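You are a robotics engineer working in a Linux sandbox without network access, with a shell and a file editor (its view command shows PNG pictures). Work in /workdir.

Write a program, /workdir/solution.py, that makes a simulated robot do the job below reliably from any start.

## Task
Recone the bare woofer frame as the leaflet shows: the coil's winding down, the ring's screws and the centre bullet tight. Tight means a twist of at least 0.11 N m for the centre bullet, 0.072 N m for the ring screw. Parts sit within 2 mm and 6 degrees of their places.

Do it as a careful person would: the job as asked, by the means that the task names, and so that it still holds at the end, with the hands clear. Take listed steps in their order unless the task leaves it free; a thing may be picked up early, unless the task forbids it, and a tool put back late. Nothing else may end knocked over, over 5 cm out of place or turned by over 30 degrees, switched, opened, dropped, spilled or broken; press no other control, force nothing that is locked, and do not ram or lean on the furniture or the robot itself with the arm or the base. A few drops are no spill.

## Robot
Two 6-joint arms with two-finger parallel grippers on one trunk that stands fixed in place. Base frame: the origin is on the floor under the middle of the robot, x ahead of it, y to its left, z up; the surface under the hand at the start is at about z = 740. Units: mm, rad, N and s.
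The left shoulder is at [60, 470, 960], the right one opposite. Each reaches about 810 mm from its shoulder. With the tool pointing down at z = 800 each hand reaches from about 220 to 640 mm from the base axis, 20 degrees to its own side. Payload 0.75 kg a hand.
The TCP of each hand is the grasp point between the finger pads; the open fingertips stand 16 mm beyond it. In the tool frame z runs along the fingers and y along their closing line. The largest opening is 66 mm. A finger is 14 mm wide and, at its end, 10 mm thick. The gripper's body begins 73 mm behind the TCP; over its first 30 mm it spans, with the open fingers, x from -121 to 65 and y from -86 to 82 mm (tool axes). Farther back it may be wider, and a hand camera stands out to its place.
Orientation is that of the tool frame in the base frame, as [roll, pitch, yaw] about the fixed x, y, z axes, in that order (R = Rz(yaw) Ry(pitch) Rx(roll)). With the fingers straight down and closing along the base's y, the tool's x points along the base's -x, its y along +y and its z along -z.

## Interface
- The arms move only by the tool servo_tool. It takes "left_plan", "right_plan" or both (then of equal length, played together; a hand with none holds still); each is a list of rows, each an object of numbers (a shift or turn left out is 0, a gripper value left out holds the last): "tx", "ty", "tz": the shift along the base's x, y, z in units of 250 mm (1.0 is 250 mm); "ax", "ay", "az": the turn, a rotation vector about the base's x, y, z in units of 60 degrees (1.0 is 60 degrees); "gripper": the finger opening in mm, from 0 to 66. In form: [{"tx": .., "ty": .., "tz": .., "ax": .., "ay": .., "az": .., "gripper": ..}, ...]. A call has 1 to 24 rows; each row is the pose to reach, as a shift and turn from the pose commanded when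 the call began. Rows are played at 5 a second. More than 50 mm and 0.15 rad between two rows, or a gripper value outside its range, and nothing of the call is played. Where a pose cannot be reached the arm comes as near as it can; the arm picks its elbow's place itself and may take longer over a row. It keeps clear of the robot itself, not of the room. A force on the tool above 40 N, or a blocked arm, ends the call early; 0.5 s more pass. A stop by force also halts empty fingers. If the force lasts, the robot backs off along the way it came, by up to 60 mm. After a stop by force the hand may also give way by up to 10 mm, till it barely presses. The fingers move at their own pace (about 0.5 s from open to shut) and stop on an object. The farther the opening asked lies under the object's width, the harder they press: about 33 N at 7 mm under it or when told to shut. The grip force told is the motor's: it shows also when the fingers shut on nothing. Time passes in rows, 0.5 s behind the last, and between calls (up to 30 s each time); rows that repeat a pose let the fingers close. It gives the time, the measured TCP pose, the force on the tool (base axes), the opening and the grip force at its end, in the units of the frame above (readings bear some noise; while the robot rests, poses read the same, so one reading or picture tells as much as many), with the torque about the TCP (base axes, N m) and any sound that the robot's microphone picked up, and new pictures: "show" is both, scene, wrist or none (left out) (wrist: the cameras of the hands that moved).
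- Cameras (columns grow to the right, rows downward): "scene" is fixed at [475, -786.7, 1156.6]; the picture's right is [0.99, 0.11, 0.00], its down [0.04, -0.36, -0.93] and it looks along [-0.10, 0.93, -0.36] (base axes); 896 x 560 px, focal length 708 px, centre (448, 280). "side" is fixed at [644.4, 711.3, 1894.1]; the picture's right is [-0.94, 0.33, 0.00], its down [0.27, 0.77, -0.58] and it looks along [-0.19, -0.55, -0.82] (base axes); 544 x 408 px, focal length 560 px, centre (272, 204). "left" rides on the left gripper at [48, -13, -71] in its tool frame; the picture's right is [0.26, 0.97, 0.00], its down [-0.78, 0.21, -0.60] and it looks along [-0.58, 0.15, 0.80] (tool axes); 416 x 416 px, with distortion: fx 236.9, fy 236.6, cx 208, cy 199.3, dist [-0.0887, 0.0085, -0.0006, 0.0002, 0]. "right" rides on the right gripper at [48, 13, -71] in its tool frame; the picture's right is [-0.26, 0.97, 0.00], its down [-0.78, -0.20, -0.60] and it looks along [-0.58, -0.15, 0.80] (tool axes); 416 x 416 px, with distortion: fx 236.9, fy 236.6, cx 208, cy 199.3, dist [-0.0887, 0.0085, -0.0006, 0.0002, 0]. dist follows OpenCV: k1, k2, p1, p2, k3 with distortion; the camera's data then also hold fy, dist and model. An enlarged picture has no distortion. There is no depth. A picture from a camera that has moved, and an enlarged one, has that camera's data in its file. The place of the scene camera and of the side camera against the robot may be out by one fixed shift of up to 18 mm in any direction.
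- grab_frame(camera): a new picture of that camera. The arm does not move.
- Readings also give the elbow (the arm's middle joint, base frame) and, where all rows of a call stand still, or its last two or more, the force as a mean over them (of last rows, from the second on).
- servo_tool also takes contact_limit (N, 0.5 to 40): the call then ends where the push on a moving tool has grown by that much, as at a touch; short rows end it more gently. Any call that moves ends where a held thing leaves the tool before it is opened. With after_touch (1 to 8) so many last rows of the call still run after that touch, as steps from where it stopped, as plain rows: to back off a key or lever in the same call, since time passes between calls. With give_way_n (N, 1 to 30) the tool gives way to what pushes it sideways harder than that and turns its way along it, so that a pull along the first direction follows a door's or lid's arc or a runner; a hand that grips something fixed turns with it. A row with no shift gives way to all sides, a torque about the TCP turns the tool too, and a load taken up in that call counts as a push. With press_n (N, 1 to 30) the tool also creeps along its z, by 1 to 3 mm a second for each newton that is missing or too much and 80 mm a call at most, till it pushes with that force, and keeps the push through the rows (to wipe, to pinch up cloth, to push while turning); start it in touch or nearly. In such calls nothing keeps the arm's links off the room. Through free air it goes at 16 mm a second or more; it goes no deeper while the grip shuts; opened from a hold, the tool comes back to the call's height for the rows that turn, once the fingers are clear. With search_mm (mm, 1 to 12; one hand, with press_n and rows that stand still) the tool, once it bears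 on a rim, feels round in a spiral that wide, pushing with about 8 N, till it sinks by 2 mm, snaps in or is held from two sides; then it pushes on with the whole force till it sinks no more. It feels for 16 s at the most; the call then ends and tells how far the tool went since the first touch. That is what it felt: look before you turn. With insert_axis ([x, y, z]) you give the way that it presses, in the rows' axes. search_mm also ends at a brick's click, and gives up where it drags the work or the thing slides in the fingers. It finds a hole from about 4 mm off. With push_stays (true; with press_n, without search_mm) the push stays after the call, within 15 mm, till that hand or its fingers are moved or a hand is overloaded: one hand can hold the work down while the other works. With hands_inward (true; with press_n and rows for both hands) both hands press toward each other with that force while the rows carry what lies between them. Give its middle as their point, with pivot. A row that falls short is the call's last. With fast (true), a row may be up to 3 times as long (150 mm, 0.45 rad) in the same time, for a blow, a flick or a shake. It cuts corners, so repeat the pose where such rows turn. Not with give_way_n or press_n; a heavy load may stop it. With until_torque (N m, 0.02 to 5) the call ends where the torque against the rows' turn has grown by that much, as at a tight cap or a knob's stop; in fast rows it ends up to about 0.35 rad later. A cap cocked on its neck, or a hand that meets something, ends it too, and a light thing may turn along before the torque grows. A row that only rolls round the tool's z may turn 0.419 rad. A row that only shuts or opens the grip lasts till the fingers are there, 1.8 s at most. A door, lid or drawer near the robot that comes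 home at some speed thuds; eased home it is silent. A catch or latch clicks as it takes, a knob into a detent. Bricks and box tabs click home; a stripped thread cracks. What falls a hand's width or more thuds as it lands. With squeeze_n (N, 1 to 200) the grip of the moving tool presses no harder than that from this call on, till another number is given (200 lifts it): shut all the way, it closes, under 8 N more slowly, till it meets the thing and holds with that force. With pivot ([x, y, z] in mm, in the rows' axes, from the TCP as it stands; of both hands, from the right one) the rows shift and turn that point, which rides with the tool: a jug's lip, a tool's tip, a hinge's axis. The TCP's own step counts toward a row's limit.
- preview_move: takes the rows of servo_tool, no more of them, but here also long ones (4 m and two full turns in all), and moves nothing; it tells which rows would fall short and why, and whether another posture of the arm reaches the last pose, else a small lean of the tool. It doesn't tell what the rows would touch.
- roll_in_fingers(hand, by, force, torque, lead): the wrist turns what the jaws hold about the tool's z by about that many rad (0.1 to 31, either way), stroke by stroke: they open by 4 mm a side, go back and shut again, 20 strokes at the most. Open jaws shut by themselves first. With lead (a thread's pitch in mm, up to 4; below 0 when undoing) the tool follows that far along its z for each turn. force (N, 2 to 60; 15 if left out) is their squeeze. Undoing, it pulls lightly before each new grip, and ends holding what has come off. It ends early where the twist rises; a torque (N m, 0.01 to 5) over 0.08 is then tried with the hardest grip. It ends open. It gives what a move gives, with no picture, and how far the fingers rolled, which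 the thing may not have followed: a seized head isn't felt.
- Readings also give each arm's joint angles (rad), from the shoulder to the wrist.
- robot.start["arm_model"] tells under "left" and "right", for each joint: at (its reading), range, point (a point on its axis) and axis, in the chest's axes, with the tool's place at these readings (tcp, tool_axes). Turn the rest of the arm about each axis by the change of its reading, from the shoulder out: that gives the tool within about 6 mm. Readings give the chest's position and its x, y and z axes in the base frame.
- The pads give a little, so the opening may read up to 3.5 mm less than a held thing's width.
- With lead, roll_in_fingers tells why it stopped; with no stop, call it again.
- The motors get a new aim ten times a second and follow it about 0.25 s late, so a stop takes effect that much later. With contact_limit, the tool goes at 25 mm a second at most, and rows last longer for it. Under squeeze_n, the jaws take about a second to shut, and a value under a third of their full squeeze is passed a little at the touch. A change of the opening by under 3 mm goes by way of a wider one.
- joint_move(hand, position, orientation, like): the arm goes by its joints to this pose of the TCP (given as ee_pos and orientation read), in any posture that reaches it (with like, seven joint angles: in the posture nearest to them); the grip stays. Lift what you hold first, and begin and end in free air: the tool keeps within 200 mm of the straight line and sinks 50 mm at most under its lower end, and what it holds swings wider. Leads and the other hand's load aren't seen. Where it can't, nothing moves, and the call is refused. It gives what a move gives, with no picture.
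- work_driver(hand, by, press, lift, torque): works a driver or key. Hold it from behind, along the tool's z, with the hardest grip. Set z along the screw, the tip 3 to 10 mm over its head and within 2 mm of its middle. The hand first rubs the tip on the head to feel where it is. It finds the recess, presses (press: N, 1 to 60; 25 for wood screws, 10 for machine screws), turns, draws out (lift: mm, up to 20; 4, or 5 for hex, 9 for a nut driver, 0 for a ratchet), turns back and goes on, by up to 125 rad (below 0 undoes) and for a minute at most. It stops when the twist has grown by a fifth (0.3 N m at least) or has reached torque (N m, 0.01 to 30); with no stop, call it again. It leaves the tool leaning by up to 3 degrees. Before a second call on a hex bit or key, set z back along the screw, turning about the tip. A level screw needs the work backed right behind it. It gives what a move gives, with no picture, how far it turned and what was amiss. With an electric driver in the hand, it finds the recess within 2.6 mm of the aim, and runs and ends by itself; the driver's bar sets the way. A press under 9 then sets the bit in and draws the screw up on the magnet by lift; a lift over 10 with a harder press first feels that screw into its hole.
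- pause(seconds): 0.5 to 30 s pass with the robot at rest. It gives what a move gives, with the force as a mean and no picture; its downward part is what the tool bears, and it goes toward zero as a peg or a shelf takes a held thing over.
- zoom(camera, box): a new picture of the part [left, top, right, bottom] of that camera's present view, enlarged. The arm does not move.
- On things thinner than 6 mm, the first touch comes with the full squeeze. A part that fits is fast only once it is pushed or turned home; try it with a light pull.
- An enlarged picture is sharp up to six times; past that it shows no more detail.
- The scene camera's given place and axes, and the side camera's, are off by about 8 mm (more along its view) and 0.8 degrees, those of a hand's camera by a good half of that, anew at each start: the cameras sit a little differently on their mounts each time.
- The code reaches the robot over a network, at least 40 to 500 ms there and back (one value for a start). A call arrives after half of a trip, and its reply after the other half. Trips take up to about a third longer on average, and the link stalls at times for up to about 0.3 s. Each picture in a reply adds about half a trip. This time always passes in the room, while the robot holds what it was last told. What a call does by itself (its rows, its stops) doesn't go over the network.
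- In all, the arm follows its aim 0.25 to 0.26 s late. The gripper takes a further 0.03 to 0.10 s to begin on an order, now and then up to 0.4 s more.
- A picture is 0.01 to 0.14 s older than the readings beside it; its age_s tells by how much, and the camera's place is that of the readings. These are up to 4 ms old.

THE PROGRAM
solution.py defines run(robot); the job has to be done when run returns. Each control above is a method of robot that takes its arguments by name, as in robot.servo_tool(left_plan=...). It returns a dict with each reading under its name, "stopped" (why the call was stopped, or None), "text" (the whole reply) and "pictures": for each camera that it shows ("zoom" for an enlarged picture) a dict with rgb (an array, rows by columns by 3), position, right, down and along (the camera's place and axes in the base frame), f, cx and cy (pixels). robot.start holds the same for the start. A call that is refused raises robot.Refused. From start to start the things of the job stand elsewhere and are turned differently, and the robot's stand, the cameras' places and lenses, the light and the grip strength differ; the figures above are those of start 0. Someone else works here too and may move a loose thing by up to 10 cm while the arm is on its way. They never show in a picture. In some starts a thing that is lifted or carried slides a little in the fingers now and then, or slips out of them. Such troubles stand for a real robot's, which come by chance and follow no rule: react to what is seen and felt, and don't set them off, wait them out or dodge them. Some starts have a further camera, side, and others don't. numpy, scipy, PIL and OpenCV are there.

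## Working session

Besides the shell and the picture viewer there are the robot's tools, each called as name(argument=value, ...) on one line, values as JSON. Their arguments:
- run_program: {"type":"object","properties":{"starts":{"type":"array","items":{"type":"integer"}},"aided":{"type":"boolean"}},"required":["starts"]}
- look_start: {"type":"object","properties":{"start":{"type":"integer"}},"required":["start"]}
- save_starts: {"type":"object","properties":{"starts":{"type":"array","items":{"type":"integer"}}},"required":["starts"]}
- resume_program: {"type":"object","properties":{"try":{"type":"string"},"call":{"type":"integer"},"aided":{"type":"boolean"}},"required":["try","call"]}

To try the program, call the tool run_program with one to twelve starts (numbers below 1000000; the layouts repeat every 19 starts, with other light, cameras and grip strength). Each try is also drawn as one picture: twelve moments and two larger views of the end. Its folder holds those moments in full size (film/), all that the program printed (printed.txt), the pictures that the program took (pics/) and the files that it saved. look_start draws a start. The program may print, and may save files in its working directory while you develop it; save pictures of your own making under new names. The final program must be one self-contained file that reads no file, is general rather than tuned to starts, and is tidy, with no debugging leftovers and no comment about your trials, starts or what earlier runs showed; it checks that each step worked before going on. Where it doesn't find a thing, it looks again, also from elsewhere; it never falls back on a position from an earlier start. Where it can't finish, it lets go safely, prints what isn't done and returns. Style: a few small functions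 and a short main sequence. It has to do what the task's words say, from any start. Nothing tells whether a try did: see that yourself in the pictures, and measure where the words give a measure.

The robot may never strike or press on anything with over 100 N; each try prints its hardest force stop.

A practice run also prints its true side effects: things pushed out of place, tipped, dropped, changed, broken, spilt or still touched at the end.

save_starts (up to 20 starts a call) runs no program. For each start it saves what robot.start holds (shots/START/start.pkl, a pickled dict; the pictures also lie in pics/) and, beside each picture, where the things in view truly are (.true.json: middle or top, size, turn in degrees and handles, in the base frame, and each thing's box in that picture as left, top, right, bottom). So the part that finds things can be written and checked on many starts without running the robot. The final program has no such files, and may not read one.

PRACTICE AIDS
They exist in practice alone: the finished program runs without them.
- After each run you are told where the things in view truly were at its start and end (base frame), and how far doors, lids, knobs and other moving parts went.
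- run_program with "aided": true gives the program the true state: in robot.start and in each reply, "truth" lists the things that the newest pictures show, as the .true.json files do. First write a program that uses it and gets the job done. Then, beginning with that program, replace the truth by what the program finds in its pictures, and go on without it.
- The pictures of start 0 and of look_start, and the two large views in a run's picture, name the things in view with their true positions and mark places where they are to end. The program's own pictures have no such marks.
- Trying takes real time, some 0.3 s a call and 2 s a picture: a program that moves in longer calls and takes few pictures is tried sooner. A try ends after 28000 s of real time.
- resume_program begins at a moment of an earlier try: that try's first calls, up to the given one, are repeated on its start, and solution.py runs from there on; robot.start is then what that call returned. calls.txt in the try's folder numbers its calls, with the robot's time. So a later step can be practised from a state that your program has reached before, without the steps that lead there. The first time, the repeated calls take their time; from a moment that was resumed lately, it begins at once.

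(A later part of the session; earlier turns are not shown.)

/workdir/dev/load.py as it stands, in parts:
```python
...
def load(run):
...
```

View /workdir/runs/039_start241/film.png

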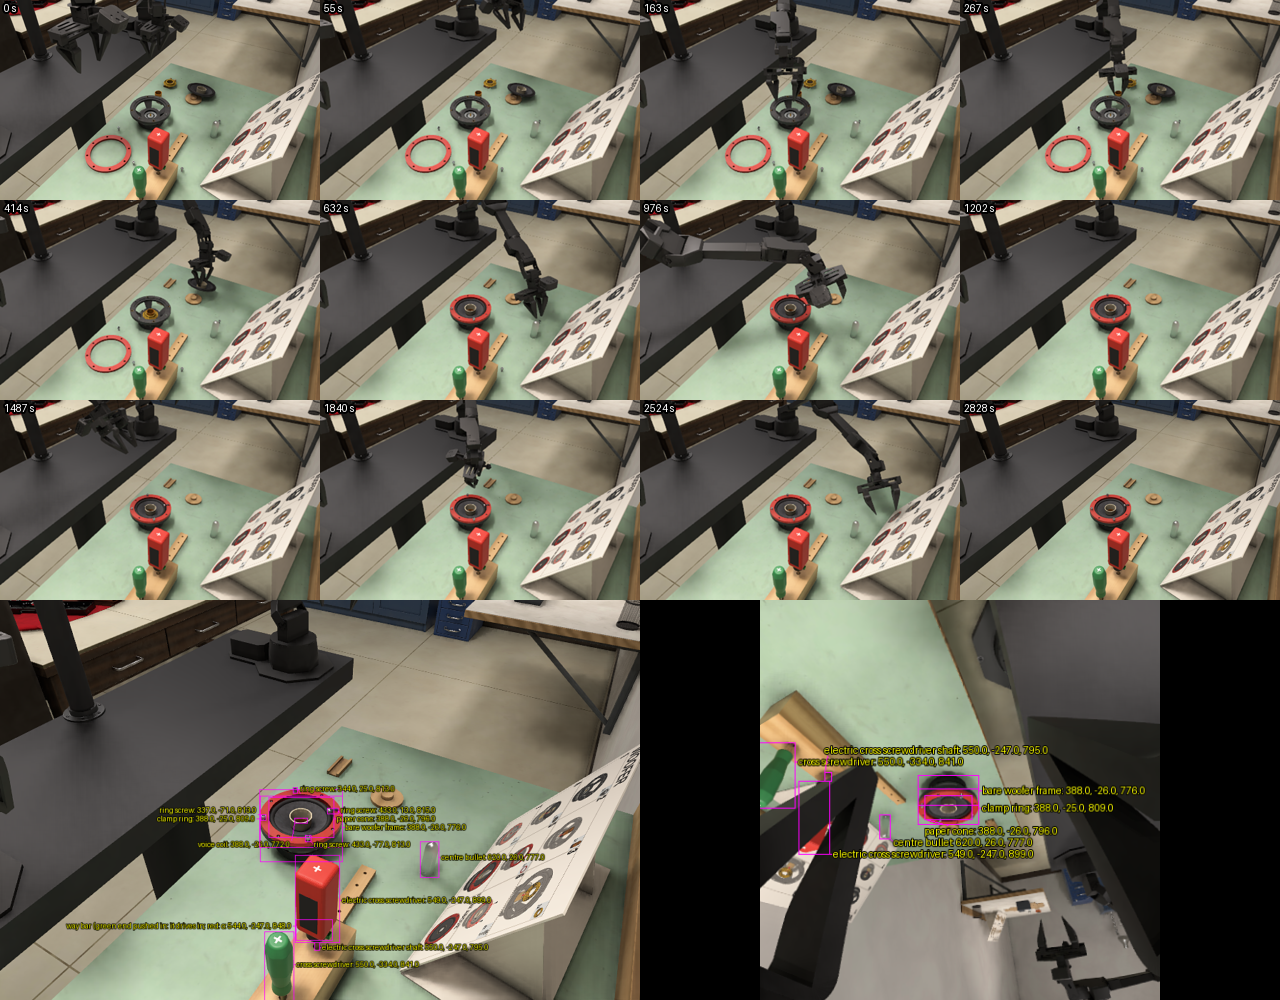

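```bash
cd /workdir; python3 - <<'E'
import json,glob,numpy as np
d='runs/039_start241/'
calls=[l.split() for l in open(d+'calls.txt')]
T={int(c[0]):(float(c[1]),c[3]) for c in calls}
for f in sorted(glob.glob(d+'pics/*_zoom.json'),key=lambda f:int(f.split('/')[-1].split('_')[0])):
    n=int(f.split('/')[-1].split('_')[0]); j=json.load(open(f))
    if 300<n<520:
        p=np.array(j['position']);a=np.array(j['along']);r=np.array(j['right']);dn=np.array(j['down'])
        ray=a+r*(208-j['cx'])/j['f']+dn*(208-j['cy'])/j['f']
        print(n,T.get(n),p.round(),'f',round(j['f']),'hit812',(p+ray*(812-p[2])/ray[2]).round()[:2])
E
```

```text
313 (494.2, 'servo_tool') [ 208. -471. 1120.] f 1165 hit812 [374. -54.]
314 (496.0, 'servo_tool') [342.  34. 931.] f 336 hit812 [395. -22.]
315 (498.2, 'servo_tool') [342.  34. 931.] f 408 hit812 [385. -13.]
316 (498.4, 'zoom') [ 208. -471. 1120.] f 1408 hit812 [386. -29.]
323 (509.7, 'zoom') [ 256. -235.  899.] f 336 hit812 [ 301. -235.]
325 (511.9, 'zoom') [ 256. -234.  851.] f 262 hit812 [ 277. -225.]
334 (522.1, 'zoom') [ 257. -234.  860.] f 216 hit812 [ 281. -211.]
337 (526.4, 'zoom') [ 202.  462. 1108.] f 1250 hit812 [339.  59.]
338 (526.6, 'zoom') [298. -32. 940.] f 336 hit812 [362. -38.]
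339 (527.2, 'zoom') [298. -31. 940.] f 220 hit812 [367.  20.]
340 (529.3, 'servo_tool') [ 202.  462. 1108.] f 1398 hit812 [377. -51.]
342 (530.5, 'zoom') [296. -30. 925.] f 220 hit812 [359.  18.]
355 (544.4, 'servo_tool') [ 202.  462. 1108.] f 1228 hit812 [340.  56.]
356 (544.6, 'zoom') [299. -27. 962.] f 352 hit812 [369. -43.]
357 (546.5, 'servo_tool') [ 202.  462. 1108.] f 1408 hit812 [355.  18.]
358 (548.7, 'servo_tool') [299. -27. 962.] f 344 hit812 [377. -34.]
362 (551.8, 'zoom') [ 277. -153.  908.] f 1352 hit812 [ 297. -142.]
364 (557.9, 'servo_tool') [ 276. -154.  865.] f 1382 hit812 [ 293. -145.]
374 (570.6, 'servo_tool') [ 276. -154.  870.] f 1041 hit812 [ 297. -143.]
377 (574.5, 'servo_tool') [ 202.  462. 1108.] f 1228 hit812 [341.  56.]
378 (576.4, 'servo_tool') [298. -99. 945.] f 432 hit812 [369. -47.]
379 (576.5, 'zoom') [298. -99. 945.] f 1048 hit812 [348. -73.]
381 (582.6, 'servo_tool') [300. -97. 941.] f 1050 hit812 [349. -70.]
382 (582.8, 'zoom') [300. -97. 940.] f 1371 hit812 [335. -79.]
397 (597.6, 'servo_tool') [299. -98. 906.] f 1050 hit812 [335. -79.]
401 (601.1, 'zoom') [ 202.  462. 1108.] f 1228 hit812 [341.  56.]
402 (603.0, 'servo_tool') [301. -95. 969.] f 464 hit812 [370. -46.]
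403 (604.7, 'servo_tool') [ 202.  462. 1108.] f 1402 hit812 [308. -29.]
404 (607.0, 'servo_tool') [301. -94. 969.] f 1352 hit812 [334. -78.]
408 (608.1, 'zoom') [ 457. -271.  905.] f 1361 hit812 [ 453. -244.]
410 (618.7, 'servo_tool') [ 458. -267.  862.] f 1380 hit812 [ 455. -248.]
421 (635.5, 'servo_tool') [ 459. -269.  870.] f 1010 hit812 [ 454. -241.]
424 (639.6, 'servo_tool') [ 202.  462. 1108.] f 1228 hit812 [341.  56.]
425 (641.4, 'servo_tool') [ 398. -102.  942.] f 293 hit812 [412. -39.]
426 (641.6, 'zoom') [ 398. -102.  942.] f 1009 hit812 [442. -81.]
428 (647.5, 'servo_tool') [ 398. -101.  932.] f 1008 hit812 [439. -79.]
429 (647.6, 'zoom') [ 398. -101.  932.] f 1382 hit812 [430. -85.]
444 (662.3, 'servo_tool') [ 399. -102.  903.] f 1012 hit812 [431. -84.]
448 (667.9, 'servo_tool') [ 202.  462. 1108.] f 1228 hit812 [342.  56.]
449 (668.1, 'zoom') [ 404. -102.  966.] f 324 hit812 [411. -17.]
450 (668.3, 'zoom') [ 202.  462. 1108.] f 1398 hit812 [397. -33.]
451 (668.9, 'zoom') [ 405. -102.  966.] f 1348 hit812 [430. -84.]
458 (687.1, 'servo_tool') [518. 141. 860.] f 1348 hit812 [560. 124.]
460 (690.0, 'zoom') [532. 133. 821.] f 1386 hit812 [542. 129.]
470 (702.3, 'servo_tool') [542. 127. 821.] f 1130 hit812 [554. 123.]
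473 (708.7, 'servo_tool') [ 213. -469. 1118.] f 1139 hit812 [379. -53.]
474 (710.0, 'servo_tool') [294.  94. 909.] f 416 hit812 [356.  18.]
475 (710.2, 'zoom') [294.  94. 909.] f 1134 hit812 [374. -14.]
477 (711.0, 'zoom') [295.  96. 893.] f 1133 hit812 [360.   7.]
478 (713.2, 'servo_tool') [295.  96. 892.] f 1361 hit812 [342.  34.]
489 (723.9, 'servo_tool') [295.  94. 863.] f 1122 hit812 [338.  36.]
494 (729.4, 'servo_tool') [ 213. -469. 1118.] f 1139 hit812 [380. -54.]
495 (729.6, 'zoom') [282. 116. 922.] f 481 hit812 [355.  21.]
496 (731.5, 'servo_tool') [282. 116. 922.] f 1342 hit812 [340.  34.]
497 (733.0, 'servo_tool') [ 213. -469. 1118.] f 1404 hit812 [352.  51.]
505 (746.9, 'servo_tool') [500. -84. 848.] f 1321 hit812 [ 528. -114.]
507 (755.1, 'servo_tool') [519. -93. 806.] f 1365 hit812 [513. -86.]
516 (772.9, 'servo_tool') [ 529. -100.  815.] f 994 hit812 [ 533. -105.]
```

```bash
cd /workdir; cat src/d_vision.py src/e_finding.py
```

```text
# ---------------------------------------------------------------- seeing

FINGER = np.array([[-2.3, 0, 16.3], [8.8, 0, 16.3], [8.8, 2, 16.3], [-25, 5, -60], [-25, 60, -60], [20, 7.5, -42], [20, 30, -42]])


def finger_points(opening, side):
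    return (FINGER + [0, opening / 2, 0]) * [1, side, 1]


def lens_pixel(arm, point):
    """Where a point shows in the hand camera's own, distorted picture, and how far ahead of it the point lies."""
    seen = placed(inv(arm.tool() @ arm.eye()), point)
    flat = seen[:2] / seen[2]
    square, (k1, k2) = flat @ flat, arm.lens["dist"][:2]
    return flat * (1 + k1 * square + k2 * square ** 2) * arm.lens["f"] + [arm.lens["cx"], arm.lens["cy"]], seen[2]


class View:
    """An enlarged picture from a hand camera, in log colours, with the fingers blanked out."""

    def __init__(self, arm, box):
        picture = arm.robot.zoom(camera=arm.name, box=[float(edge) for edge in box])["pictures"]["zoom"]
        self.arm, self.f, self.middle = arm, picture["f"], np.array([picture["cx"], picture["cy"]]) - 0.5
        self.q = backward(shifted(camera_pose(picture) @ inv(arm.mount), -arm.shoulder))
        self.rgb = picture["rgb"]
        self.colours = np.log(cv2.GaussianBlur(picture["rgb"].astype(np.float32), (0, 0), 0.7) + 10)
        green = self.colours[(abs(self.colours @ GREENER - 0.2) < 0.14) & (self.colours @ BLUER > -0.2)]
        self.bench = np.median(green, axis=0) if len(green) else np.full(3, np.nan)
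        for side in (-1, 1):
            self.blank(placed(arm.tool(self.q), finger_points(arm.opening, side)))

    def blank(self, points):
        cv2.fillConvexPoly(self.colours, cv2.convexHull(self.pixels(points).round().astype(np.int32)), (np.nan,) * 3)

    def camera(self, error=None):
        return self.arm.tool(self.q, error) @ self.arm.eye(error)

    def pixels(self, points, camera=None):
        seen = placed(inv(self.camera() if camera is None else camera), points)
        return seen[..., :2] / np.maximum(seen[..., 2:], 1) * self.f + self.middle

    def shows(self, part):
        pixels = self.pixels(part.hull())
        return (pixels.max(axis=0) > 0).all() and (pixels.min(axis=0) < len(self.rgb)).all()

    def sample(self, pixels):
        x, y = pixels.astype(np.float32).transpose(2, 0, 1)
        return cv2.remap(self.colours, x, y, cv2.INTER_LINEAR, borderValue=(np.nan,) * 3)


def look(arm, point, radius):
    """A view of a ball of this radius round a point, from where the hand is."""
    size = len(arm.lens["rgb"])
    pixel, depth = lens_pixel(arm, point)
    half = np.clip(radius * arm.lens["f"] / depth, size / 12, size / 2)
    pixel = np.clip(pixel, half, size - half)
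    return View(arm, np.r_[pixel - half, pixel + half])


def eyed(arm, part, margin=6):
    return look(arm, part.middle(), np.hypot(part.shape.radius, part.shape.height / 2) + margin)


def agreed(rises, normals):
    """Where, on its line across the outline, each edge lies at the one shift of the picture that suits most of them."""
    middle = (rises.shape[1] - 1) / 2
    shifts = np.mgrid[-middle:middle:41j, -middle:middle:41j].reshape(2, -1)
    places = np.rint(middle + normals @ shifts[:, norm(shifts, axis=0) <= middle]).astype(int)
    votes = np.take_along_axis(np.minimum(rises, 0.3), places, axis=1).sum(axis=0)
    return places[:, votes.argmax()]


class Edges:
    """The edges found in a view within reach (mm) of a part's outline, expected at a pose.

    On steel, which mirrors, any change of colour counts that goes across the outline rather than along it.
    """

    def __init__(self, view, part, at, reach):
        self.view, self.camera = view, view.camera()
        camera = inv(at) @ self.camera
        points, normals, colours = part.shape.outline(camera[:3, 3], part.sunk)
        normals = (normals @ camera[:3, :3])[:, :2]
        normals /= norm(normals, axis=1, keepdims=True)
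        self.pixel = max(np.median(placed(inv(camera), points)[:, 2]), 20) / view.f
        self.blur = max(1.0, 0.15 / self.pixel)
        count = int(max(reach / self.pixel / self.blur, 1.5) * 2) + 2
        steps = np.arange(-count, count + 1) * self.blur / 2
        expected = view.pixels(placed(at, points))
        lines = expected[:, None] + steps[:, None] * normals[:, None]
        shades = np.exp(view.sample(lines))
        visible = np.isfinite(shades[:, count - 3:count + 4]).all(axis=(1, 2))
        means = np.nansum(shades, axis=1, keepdims=True) / np.maximum(np.isfinite(shades).sum(axis=1, keepdims=True), 1)
        changes = shades[:, 3:] + shades[:, 2:-1] - shades[:, 1:-2] - shades[:, :-3]
        rises = likely = np.einsum("nsc,nc->ns", np.nan_to_num(changes / means), colours)
        if part.shape.mark[0] is STEEL:
            middles, aside = (lines[:, 1:-2] + lines[:, 2:-1]) / 2, normals[:, None, ::-1] * [self.blur, -self.blur]
            along = np.exp(view.sample(middles + aside)) - np.exp(view.sample(middles - aside))
            rises = 3 * np.fmax(norm(changes / (means + 20), axis=2) - 2 * norm(along / (means + 20), axis=2), 0)
            likely = rises * (abs(np.arange(rises.shape[1]) - agreed(rises, normals)[:, None]) < 4)
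        best = 1 + likely[:, 1:-1].argmax(axis=1)
        before, peak, after = (rises[np.arange(len(best)), best + i] for i in (-1, 0, 1))
        offsets = steps[best] + self.blur * (0.75 + (before - after) / np.minimum(before - 2 * peak + after, -1e-6) / 4)
        good = visible & (peak > 0.12) & (peak >= before) & (peak >= after)
        self.points, self.normals, self.visible = points[good], normals[good], visible.sum()
        self.found = (expected + offsets[:, None] * normals)[good]

    def misses(self, at, error=None):
        pixels = self.view.pixels(placed(at, self.points), self.camera if error is None else self.view.camera(error))
        return np.sum((pixels - self.found) * self.normals, axis=1) / self.blur


def tamed(misses, scale):
    """Residuals in which strays count for little."""
    return np.sign(misses) * np.sqrt(np.log1p((misses / scale) ** 2))


def refit(part, views, spread, reaches=(4, 2, 1, 0.5), least=None, axes=np.eye(3)):
    """Moves a part, free by spread along and about the axes, to suit the views; returns the share of its outline found, or 0."""
    def at(free):
        return nudged(part.at, np.kron(np.eye(2), axes) @ (free * spread))

    def misses(free):
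        tried = at(free)
        return np.concatenate([free] + [tamed(e.misses(tried), max(0.5, reach / e.pixel / e.blur / 4)) for e in edges])

    views, free = [view for view in views if view.shows(part)], np.zeros(6)
    for reach in reaches:
        edges = [Edges(view, part, at(free), reach) for view in views]
        free = least_squares(misses, free, max_nfev=8, ftol=1e-3).x
    share = sum(np.sum(abs(e.misses(at(free))) < max(1, 0.3 / e.pixel / e.blur)) for e in edges) / max(sum(e.visible for e in edges), 30)
    if share < (least or part.shape.least):
        return 0.0
    part.at = at(free)
    return share


# ---------------------------------------------------------------- finding

CELL = 1.5
PLAN = np.stack(np.meshgrid(np.arange(200, 700, CELL), np.arange(-560, 500, CELL), [0.0], indexing="ij"), -1)[:, :, 0]
WORK_AREA = (abs(PLAN - [460, 0, 0]) < [195, 440, 1]).all(axis=2)


def known_mean(layers):
    count = np.isfinite(layers).sum(axis=0)
    return np.where(count, np.nansum(layers, axis=0) / np.maximum(count, 1), np.nan)


def tone_plan(views, tone, height):
    """How well a plan of the bench, drawn at this height over it, shows a tone in the mean of the views."""
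    plans = []
    for view in views:
        tones = (view.colours - view.bench) @ np.array([GREENER, BLUER, BRIGHTER]).T
        likeness = np.exp(-np.sum(((tones - tone[0]) / tone[1]) ** 2, axis=2)).astype(np.float32)
        axes = np.array([[0, CELL, 0], [CELL, 0, 0], PLAN[0, 0] + (BENCH + height) * UP - view.camera()[:3, 3]]).T
        lens = np.array([[view.f, 0, view.middle[0]], [0, view.f, view.middle[1]], [0, 0, 1]])
        plans.append(cv2.warpPerspective(likeness, lens @ view.camera()[:3, :3].T @ axes, PLAN.shape[1::-1],
                                         flags=cv2.INTER_LINEAR | cv2.WARP_INVERSE_MAP, borderValue=np.nan))
    return known_mean(plans)


def ring_mean(plan, inner, outer):
    """The mean of a plan on a ring round each point, where enough of it is seen."""
    line = np.arange(-int(outer / CELL), int(outer / CELL) + 1) * CELL
    radii = np.hypot(line[:, None], line[None])
    kernel = ((radii >= inner) & (radii <= outer)).astype(np.float32)
    seen, total = (cv2.filter2D(layer.astype(np.float32), -1, kernel, borderType=cv2.BORDER_CONSTANT)
                   for layer in (np.isfinite(plan), np.nan_to_num(plan)))
    return np.where(seen > 0.35 * kernel.sum(), total / np.maximum(seen, 1), np.nan)


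def spots(views, shape, fallen=False):
    """Places on the bare bench where the shape's mark shows, the likeliest first."""
    tone, height, inner, outer = shape.mark
    height, clear = height + shape.stands, outer + 4
    if fallen:
        height, inner, clear = min(shape.mark[1], shape.radius), inner * (not shape.lies), max(outer, shape.height / 2) + 4
    plan = tone_plan(views, tone, height)
    score = ring_mean(plan, inner, outer) - 1.5 * np.nan_to_num(ring_mean(plan, clear, clear + 6))
    score = np.nan_to_num(score) * (ring_mean(tone_plan(views, BARE, height), clear, clear + 21) > (0.15 if fallen else 0.25))
    score *= (score > (0.17 if tone is STEEL and not fallen else 0.08)) * (0.4 + 0.6 * WORK_AREA)
    while score.max() > 0:
        spot = PLAN.reshape(-1, 3)[score.argmax()]
        yield spot + BENCH * UP
        score[norm(PLAN - spot, axis=2) < clear + 6] = 0


def hole_angle(part, views):
    """How far the part's holes are turned from where its pose has them."""
    count, z, colour = part.shape.holes
    angles = np.radians(np.arange(360))
    points = placed(part.at, (HOLE_CIRCLE + np.arange(-4, 5))[:, None, None] * level(angles) + z * UP)
    shades = np.vstack([view.sample(view.pixels(points)) @ colour for view in views])
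    folded = np.nan_to_num(known_mean((shades - np.nanmedian(shades)).reshape(-1, 360 // count)))
    return wrapped(angles[np.argmax(sum(np.roll(folded, shift) for shift in range(-3, 4)))], 2 * np.pi / count)


def settle(part, views, loose=0.0):
    """Fits a part that is only roughly placed; loose frees its height and tilt. Returns the share of its outline found."""
    leans, widest = part.shape.leans + loose, part.shape.radius / 2
    spread = [4, 4, 30 * leans, leans, leans, 0.1 * (part.at[2, 2] < 0.9)]
    refit(part, views, spread, np.minimum((10, 6, 4, 2), widest), least=0.1)
    if part.shape.holes:
        part.at, spread[5] = part.at @ pose(rotation=about_z(hole_angle(part, views))), 0.03
    return refit(part, views, spread, np.minimum((3, 2, 1, 0.5), widest))


def find(shape, views, count=1, yaw=0.0, loose=0.0):
    """Up to count upright parts of this shape. Those of steel are too faint to fit from afar."""
    parts = []
    for spot in islice(spots(views, shape), count + 3):
        part = Part(shape, pose(spot + shape.stands * UP, about_z(yaw)))
        if len(parts) < count and (shape.mark[0] is STEEL or settle(part, views, loose)):
            parts.append(part)
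    return parts


def slide(part, views):
    """Shifts a part sideways to where its outline crosses the most edges, and returns how marked these are."""
    step = max(part.shape.radius, part.shape.height) / 20
    shifts, marked = step * np.mgrid[-15:16, -15:16, 0:1].reshape(3, -1).T, 0
    for view in views:
        camera = inv(part.at) @ view.camera()
        points, normals, _ = part.shape.outline(camera[:3, 3], part.sunk)
        points, normals = placed(part.at, points) + shifts[:, None], normals @ part.at[:3, :3].T
        normals *= step / norm(normals, axis=1, keepdims=True)
        change = view.sample(view.pixels(points + normals)) - view.sample(view.pixels(points - normals))
        marked += np.minimum(np.nan_to_num(norm(change, axis=2) + 3 * abs(change @ GREENER)), 0.5).mean(axis=1)
    part.at = shifted(part.at, shifts[marked.argmax()])
    return marked.max()


def upend(part, views):
    """Turns the coil's pose end over end, and says so, if its red winding shows at the top."""
    redder = 0
    for view in views:
        camera = placed(inv(part.at), view.camera()[:3, 3])
        side = 14.3 * level(heading(camera) + np.linspace(-0.6, 0.6, 9)) + np.array([6, 34])[:, None, None] * UP
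        ends = np.median(view.sample(view.pixels(placed(part.at, side))) @ GREENER, axis=1)
        redder += np.nan_to_num(ends[0] - ends[1]) * max(0, norm(camera[:2]) - 20) / norm(camera)
    if redder > 0.02:
        part.at = part.at @ pose(COIL.height * UP, about_y(np.pi))
    return redder > 0.02


def recognise(shape, poses, views, sunk=0):
    """The part that the views show in about one of these poses, if they show one."""
    guesses = sorted((Part(shape, at, sunk) for at in poses), key=lambda part: -slide(part, views))[:4]
    shares = [settle(part, views, 0.03 if shape.lies else 0.1) for part in guesses]
    if max(shares) < max(shape.least, 0.45):
        return None
    part = guesses[np.argmax(shares)]
    if shape is COIL:
        upend(part, views)
    return part


def drivers(x, y):
    """The wooden block with its middle at this spot, and the two screwdrivers that stand in it."""
    return [post(x, y, 811, 0, 72, 190), post(x, y + 41, 967, 8, 30, 30), post(x - 6, y + 41, 856, 6, 52), post(x, y - 45, 938, 18)]


def find_drivers(views):
    wood = np.nan_to_num(tone_plan(views, WOOD, 70))
    score = cv2.blur(wood, (131, 53)) - cv2.blur(wood, (161, 83))
    row, column = np.unravel_index(score.argmax(), score.shape)
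    if score.max() < 0.1:
        return []
    across = np.pad(wood[row:row + 50, max(column - 60, 0):column + 60].mean(axis=1), (0, 3))
    return drivers(*PLAN[row, column, :2] + [CELL * np.argmax(across[:-3] - across[3:]) - 31, 0])


def find_leaflet(views):
    """The foot of the leaning leaflet, as x over y."""
    paper = cv2.blur(np.nan_to_num(tone_plan(views, PAPER, 0)), (25, 5)) * (PLAN[..., 0] > 570) > 0.45
    foot = np.where(paper.any(axis=0), PLAN[paper.argmax(axis=0), 0, 0], 900.0)
    return PLAN[0, :, 1], cv2.erode(foot[None], np.ones((1, 33), np.uint8))[0]


def find_free_spots(views):
    """Places in the middle of the bench with nothing near them."""
    bare = np.nan_to_num(ring_mean(tone_plan(views, BARE, 0), 0, 45))[60:190:25, 180:570:25]
    return PLAN[60:190:25, 180:570:25][bare > 0.8 * bare.max()] + BENCH * UP
```

```bash
cd /workdir; cat src/f_planning.py; cat mont.py | head -20
```

```text
# ---------------------------------------------------------------- keeping clear

def box_points(low, high, spacing=20):
    """Points on the faces of a box."""
    axes = [np.linspace(a, b, int((b - a) / spacing) + 2) for a, b in zip(low, high)]
    points = np.stack(np.meshgrid(*axes), -1).reshape(-1, 3)
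    return points[((points == low) | (points == high)).any(axis=1)]


HAND_BODY = np.vstack([box_points(*box) for box in (
    ((-47, -86, -108), (37, 86, -73)), ((35, -28, -95), (65, 28, -66)),
    ((-132, -30, -165), (-40, 30, -95)), ((-35, -30, -225), (30, 30, -108)))])
FINGER_BODY = np.vstack([np.linspace([x0, y0, 16], [x1, y1, -52], 9) for x0, x1 in ((-2, -25), (9, 30)) for y0, y1 in ((0, 0), (4, 32))])
STAND = post(0, 0, 835, depth=340, width=1400)
UNSEEN = [post(0, 0, 970, 2000)]


def hand_points(arm, tool, opening):
    """Points on the fingers, the hand, what it holds and the forearm's underside."""
    q, finger = arm.joints(tool), FINGER_BODY + [0, opening / 2, 0]
    elbow = arm.shoulder + about_z(q[0]) @ (UPPER_ARM * about_y(q[1] + UPPER_ARM_BEND)[:, 2])
    forearm = np.linspace(placed(tool, [0, 0, -HAND]), elbow, 12)[:, None] + 25 * np.vstack([level(q[0] + np.array([-1.57, 1.57])), -UP])
    load = [arm.load.hull()] if arm.load else []
    return np.vstack([placed(tool, np.vstack([finger, finger * [1, -1, 1], HAND_BODY, *load])), forearm.reshape(-1, 3)])


class Room:
    """The arms and what stands before them: the woofer, loose parts, fixtures and the leaflet."""

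    def __init__(self, robot):
        self.arms = [Arm(robot, "left"), Arm(robot, "right")]
        self.woofer, self.astray, self.whim = None, False, 0.0
        self.parts, self.free, self.examined = [], [], []
        self.wanted = [COIL, SPIDER, CONE, RING, SCREW, SCREW, SCREW, SCREW, BULLET]
        self.fixtures, self.leaflet = UNSEEN, ([0], [900])

    def other(self, arm):
        return self.arms[arm is self.arms[0]]

    def posts(self, skip=()):
        return np.array(self.fixtures + [part.post() for part in self.parts + [self.woofer] if part and part not in skip])

    def inside(self, part):
        """Whether a part is in or on the woofer."""
        return norm((part.middle() - self.woofer.middle())[:2]) < FRAME.radius and part.middle()[2] > BENCH + 25

    def loose(self, shape):
        return [part for part in self.parts if part.shape is shape]

    def missing(self, shape):
        return self.wanted.count(shape) - len(self.loose(shape))

    def add(self, part):
        if part and all(norm(part.middle() - other.middle()) > 7 for other in self.loose(part.shape)):
            self.parts.append(part)

    def crowding(self, points, posts, margin=20.0):
        """0 where the points keep the margin from the posts, the robot's stand and the leaflet; 1 or more where they touch."""
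        (x, y, z), (middle_x, middle_y, top, radius, half_x, half_y) = points.T, np.vstack([posts, STAND]).T[:, :, None]
        beyond = np.array([abs(x - middle_x) - half_x, abs(y - middle_y) - half_y])
        aside = np.hypot(*np.maximum(beyond, 0)) + np.minimum(beyond.max(axis=0), 0)
        gaps = np.vstack([np.maximum(aside - radius, z - top),
                          np.maximum(0.87 * (np.interp(y, *self.leaflet) + 0.55 * (z - BENCH) - x), z - 1010)])
        return np.sum(np.maximum(1 - gaps.min(axis=1) / margin, 0) ** 3)


def hidden(arm, room, tool, target, posts):
    """0 where the hand's camera has a free sight of a point from this pose; 1 or more where something stands between."""
    beside = posts[norm(posts[:, :2] - target[:2], axis=1) > posts[:, 3]]
    return room.crowding(np.linspace(target, (tool @ arm.eye())[:3, 3], 16)[3:], beside, 10)


def lifted(arm, tool, height):
    """The pose raised to this height, and drawn toward the shoulder as far as the reach needs."""
    tool = shifted(tool, max(0, height - tool[2, 3]) * UP)
    wrist = placed(tool, [0, 0, -HAND]) - arm.shoulder
    return shifted(tool, -level(heading(wrist)) * max(0, norm(wrist[:2]) - np.sqrt((REACH - 18) ** 2 - wrist[2] ** 2)))


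def route(arm, room, goal):
    """The legs that lead up, across and down to a pose, no higher than is needed to keep clear."""
    routes, start, posts = [], arm.tool(), room.posts()
    for height in (830, 870, 910, 960, 1010, 1060, 1110):
        first, second = lifted(arm, start, height), lifted(arm, goal, height)
        legs = [arm.line(first), arm.arc(second, first), arm.line(goal, start=second)]
        crowding = [room.crowding(hand_points(arm, arm.tool(q), arm.opening), posts, 35) for leg in legs for q in leg]
        routes.append((max(crowding) + height / 5000, legs))
        if max(crowding) <= max(crowding[0], crowding[-1]):
            break
    return min(routes, key=lambda option: option[0])[1]


def go(arm, room, goal):
    for _ in range(3):
        if all(abs(leg[-1] - arm.q).max() < 0.02 or arm.follow(leg) for leg in route(arm, room, goal)):
            return
    raise Trouble(f"the {arm.name} arm was stopped on its way: {arm.reply['stopped']}")


def aimed(arm, target, rotation, distance):
    """The tool pose of this rotation whose camera sees target at this distance, just past the fingertips."""
    eye = arm.eye()
    sight = eye[:3, 3] + distance * (eye[:3, 2] + 0.1 * eye[:3, 1])
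    return pose(target - rotation @ sight, rotation)


def rest(arm, room):
    """Takes an arm out of the way, to where its camera watches the middle of the bench."""
    if not arm.resting:
        go(arm, room, aimed(arm, np.array([370, 0, RIM]), hand_down(-1.44 * arm.side, 0.28), 577))
        arm.grip(66)
        arm.resting = True


def travel(arm, room, goal):
    rest(room.other(arm), room)
    arm.resting = False
    go(arm, room, goal)


# ---------------------------------------------------------------- choosing grips

def standoff(tool):
    """Where the hand waits and looks before it goes in."""
    return shifted(tool @ pose([0, 0, -50]), 15 * UP)


def breadth(shape, grip):
    """How much room a part takes between the fingers."""
    return shape.width + 26 * abs(grip[2, 1])


def easiest(arm, room, part, grip, skip=()):
    """Of the part's like poses, the one that suits a grip best, with its cost: 1 or more where the hand touches something."""
    best, inside = (np.inf, part.at), room.inside(part)
    posts = room.posts([part, *skip] + [room.woofer] * int(inside))
    upright = np.cos(part.shape.slant) if inside else 0.4
    options = [(arm.awkwardness(at @ grip) + room.whim * CHANCE.random(), at) for at in part.like_poses() if -(at @ grip)[2, 2] > upright]
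    for cost, at in sorted(options, key=lambda option: option[0]):
        tool = at @ grip
        if cost < best[0] and arm.span(standoff(tool)) < REACH and placed(tool, HAND_BODY)[:, 2].min() > BENCH + 6:
            passing = [tool] + [lifted(arm, standoff(tool), height) for height in (0, 900, 960, 1020)]
            cost += room.crowding(np.vstack([hand_points(arm, there, breadth(part.shape, grip) + 14) for there in passing]), posts)
            cost += room.crowding(placed(tool, HAND_BODY), np.array([room.woofer.post()]), 12)
            cost += 0.3 * min(hidden(arm, room, standoff(tool), part.middle(), posts), 1)
            best = min(best, (cost, at), key=lambda option: option[0])
    return best


def grip_on(shape, tilt, skew=0.0, side=0):
    """A tool pose in the part's frame. Askew, the part's axis is not square to the closing line till the fingers shut."""
    lean = abs(np.sin(tilt))
    rotation = turn(skew * about_y(-shape.lies * np.sign(tilt))[:, 2]) @ hand_down(0, tilt)
    spot = np.array([0, side * 66.7, shape.grip_height])
    spot += rotation[:, 2] * min(shape.radius / 2, 3.5) * lean ** 2 if shape.lies else 2.5 * lean * UP
    return pose(rotation=about_z(np.pi / 8 * bool(side))) @ pose(spot - rotation @ TIP, rotation)


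def stops_for(room, part):
    """Poses in which a part could wait on the bare bench."""
    free = [spot for spot in room.free if not room.crowding(spot[None], room.posts([part]), part.shape.radius + 35)]
    return [Part(part.shape, at) for spot in unlike(free, 6, tuple) for at in part.shape.resting(spot, 6)]


def choose(room, parts, places, skews):
    """The cost, arm, part and grip of the easiest move, and its goal: a place's number, or a stop on the bench on the way there."""
    def costs(group, skip=(), askew=0):
        return np.array([[easiest(arm, room, part, grip_on(shape, tilt, askew * skew, side), skip)[0] + bias * abs(tilt) + abs(skew) / 3
                          for arm, tilt, skew, side in ways] for part in group]).reshape(-1, len(ways))

    shape = parts[0].shape
    tilts = [0, 8, 16, 24, 32, 40, 50, 60, -15, -30] + [-40, -50, -60, 80, -80, 100, -100, 120, -120, 135] * bool(shape.lies)
    ways = list(product(room.arms, np.radians(tilts), skews, (-1, 1) if shape is RING else (0,)))
    bias = 0.6 if shape is RING else 0.2
    picks, sets = costs(parts, askew=1), costs([Part(shape, room.woofer.at @ place) for place in places], parts)
    # A screw must not go in askew, nor with the camera right over its head.
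    sets += [np.inf if skew else 1.0 * (-0.75 < tilt < 0) for _, tilt, skew, _ in ways] if shape is SCREW else 0
    direct = picks[:, None] + sets
    pairs = zip(*linear_sum_assignment(np.minimum(direct.min(axis=2), 10)))
    row, goal = min(pairs, key=lambda pair: direct[pair].min())
    part, cost, way = parts[row], direct[row, goal].min(), direct[row, goal].argmin()
    if cost > 1.5 and picks[row].min() < cost - 0.5:
        stops = stops_for(room, part)
        halts = costs(stops, [part])
        totals = picks[row] + halts + np.minimum((halts[:, None] + sets).min(axis=(1, 2)), 2)[:, None]
        if totals.min(initial=np.inf) < cost:
            stop, way = np.unravel_index(totals.argmin(), totals.shape)
            cost, goal = totals.min(), stops[stop]
    return cost, ways[way][0], part, grip_on(shape, *ways[way][1:]), goal


def plan(room, parts, places):
    cost, arm, part, grip, goal = choose(room, parts, places, [0])
    if cost > 1.5 and (part.at[2, 2] < 0.5 or part.shape is BULLET):
        cost, arm, part, grip, goal = choose(room, [part], places, np.linspace(-1, 1, 9) * part.shape.skew)
    if cost > 3.5:
        room.parts.remove(part)
        raise Trouble(f"no arm can take the {part.shape.name} to its place")
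    part.at = easiest(arm, room, part, grip)[1]
    return arm, part, grip, goal
import sys
from PIL import Image, ImageDraw
def mont(files,out,cols=3,w=600,labels=True):
    ims=[Image.open(f).convert('RGB') if isinstance(f,str) else Image.fromarray(f) for f in files]
    ims=[i.resize((w,int(i.height*w/i.width)),Image.LANCZOS) for i in ims]
    h=max(i.height for i in ims); rows=(len(ims)+cols-1)//cols
    M=Image.new('RGB',(w*cols,h*rows))
    for k,i in enumerate(ims):
        if labels and isinstance(files[k],str): ImageDraw.Draw(i).text((3,3),files[k].split('/')[-1],fill=(255,255,0))
        M.paste(i,((k%cols)*w,(k//cols)*h))
    M.save(out)
if __name__=='__main__':
    mont(sys.argv[4:],sys.argv[1],int(sys.argv[2]),int(sys.argv[3]))
```

```bash
cd /workdir; P=runs/039_start241/pics; ls $P | grep png | awk -F_ '$1>=505 && $1<=680{printf "%s ",$1}'; echo; python3 mont.py /tmp/m.png 6 260 $(ls $P/*_zoom.png | awk -F'[/_]' '$5>=505 && $5<=680' | head -36)
```

```text
505 507 516 521 522 523 525 526 541 545 546 547 548 557 562 566 572 575 578 584 586 588 594 599 604 611 616 621 627 633 639 647 652 657 664 668 673 679 
```

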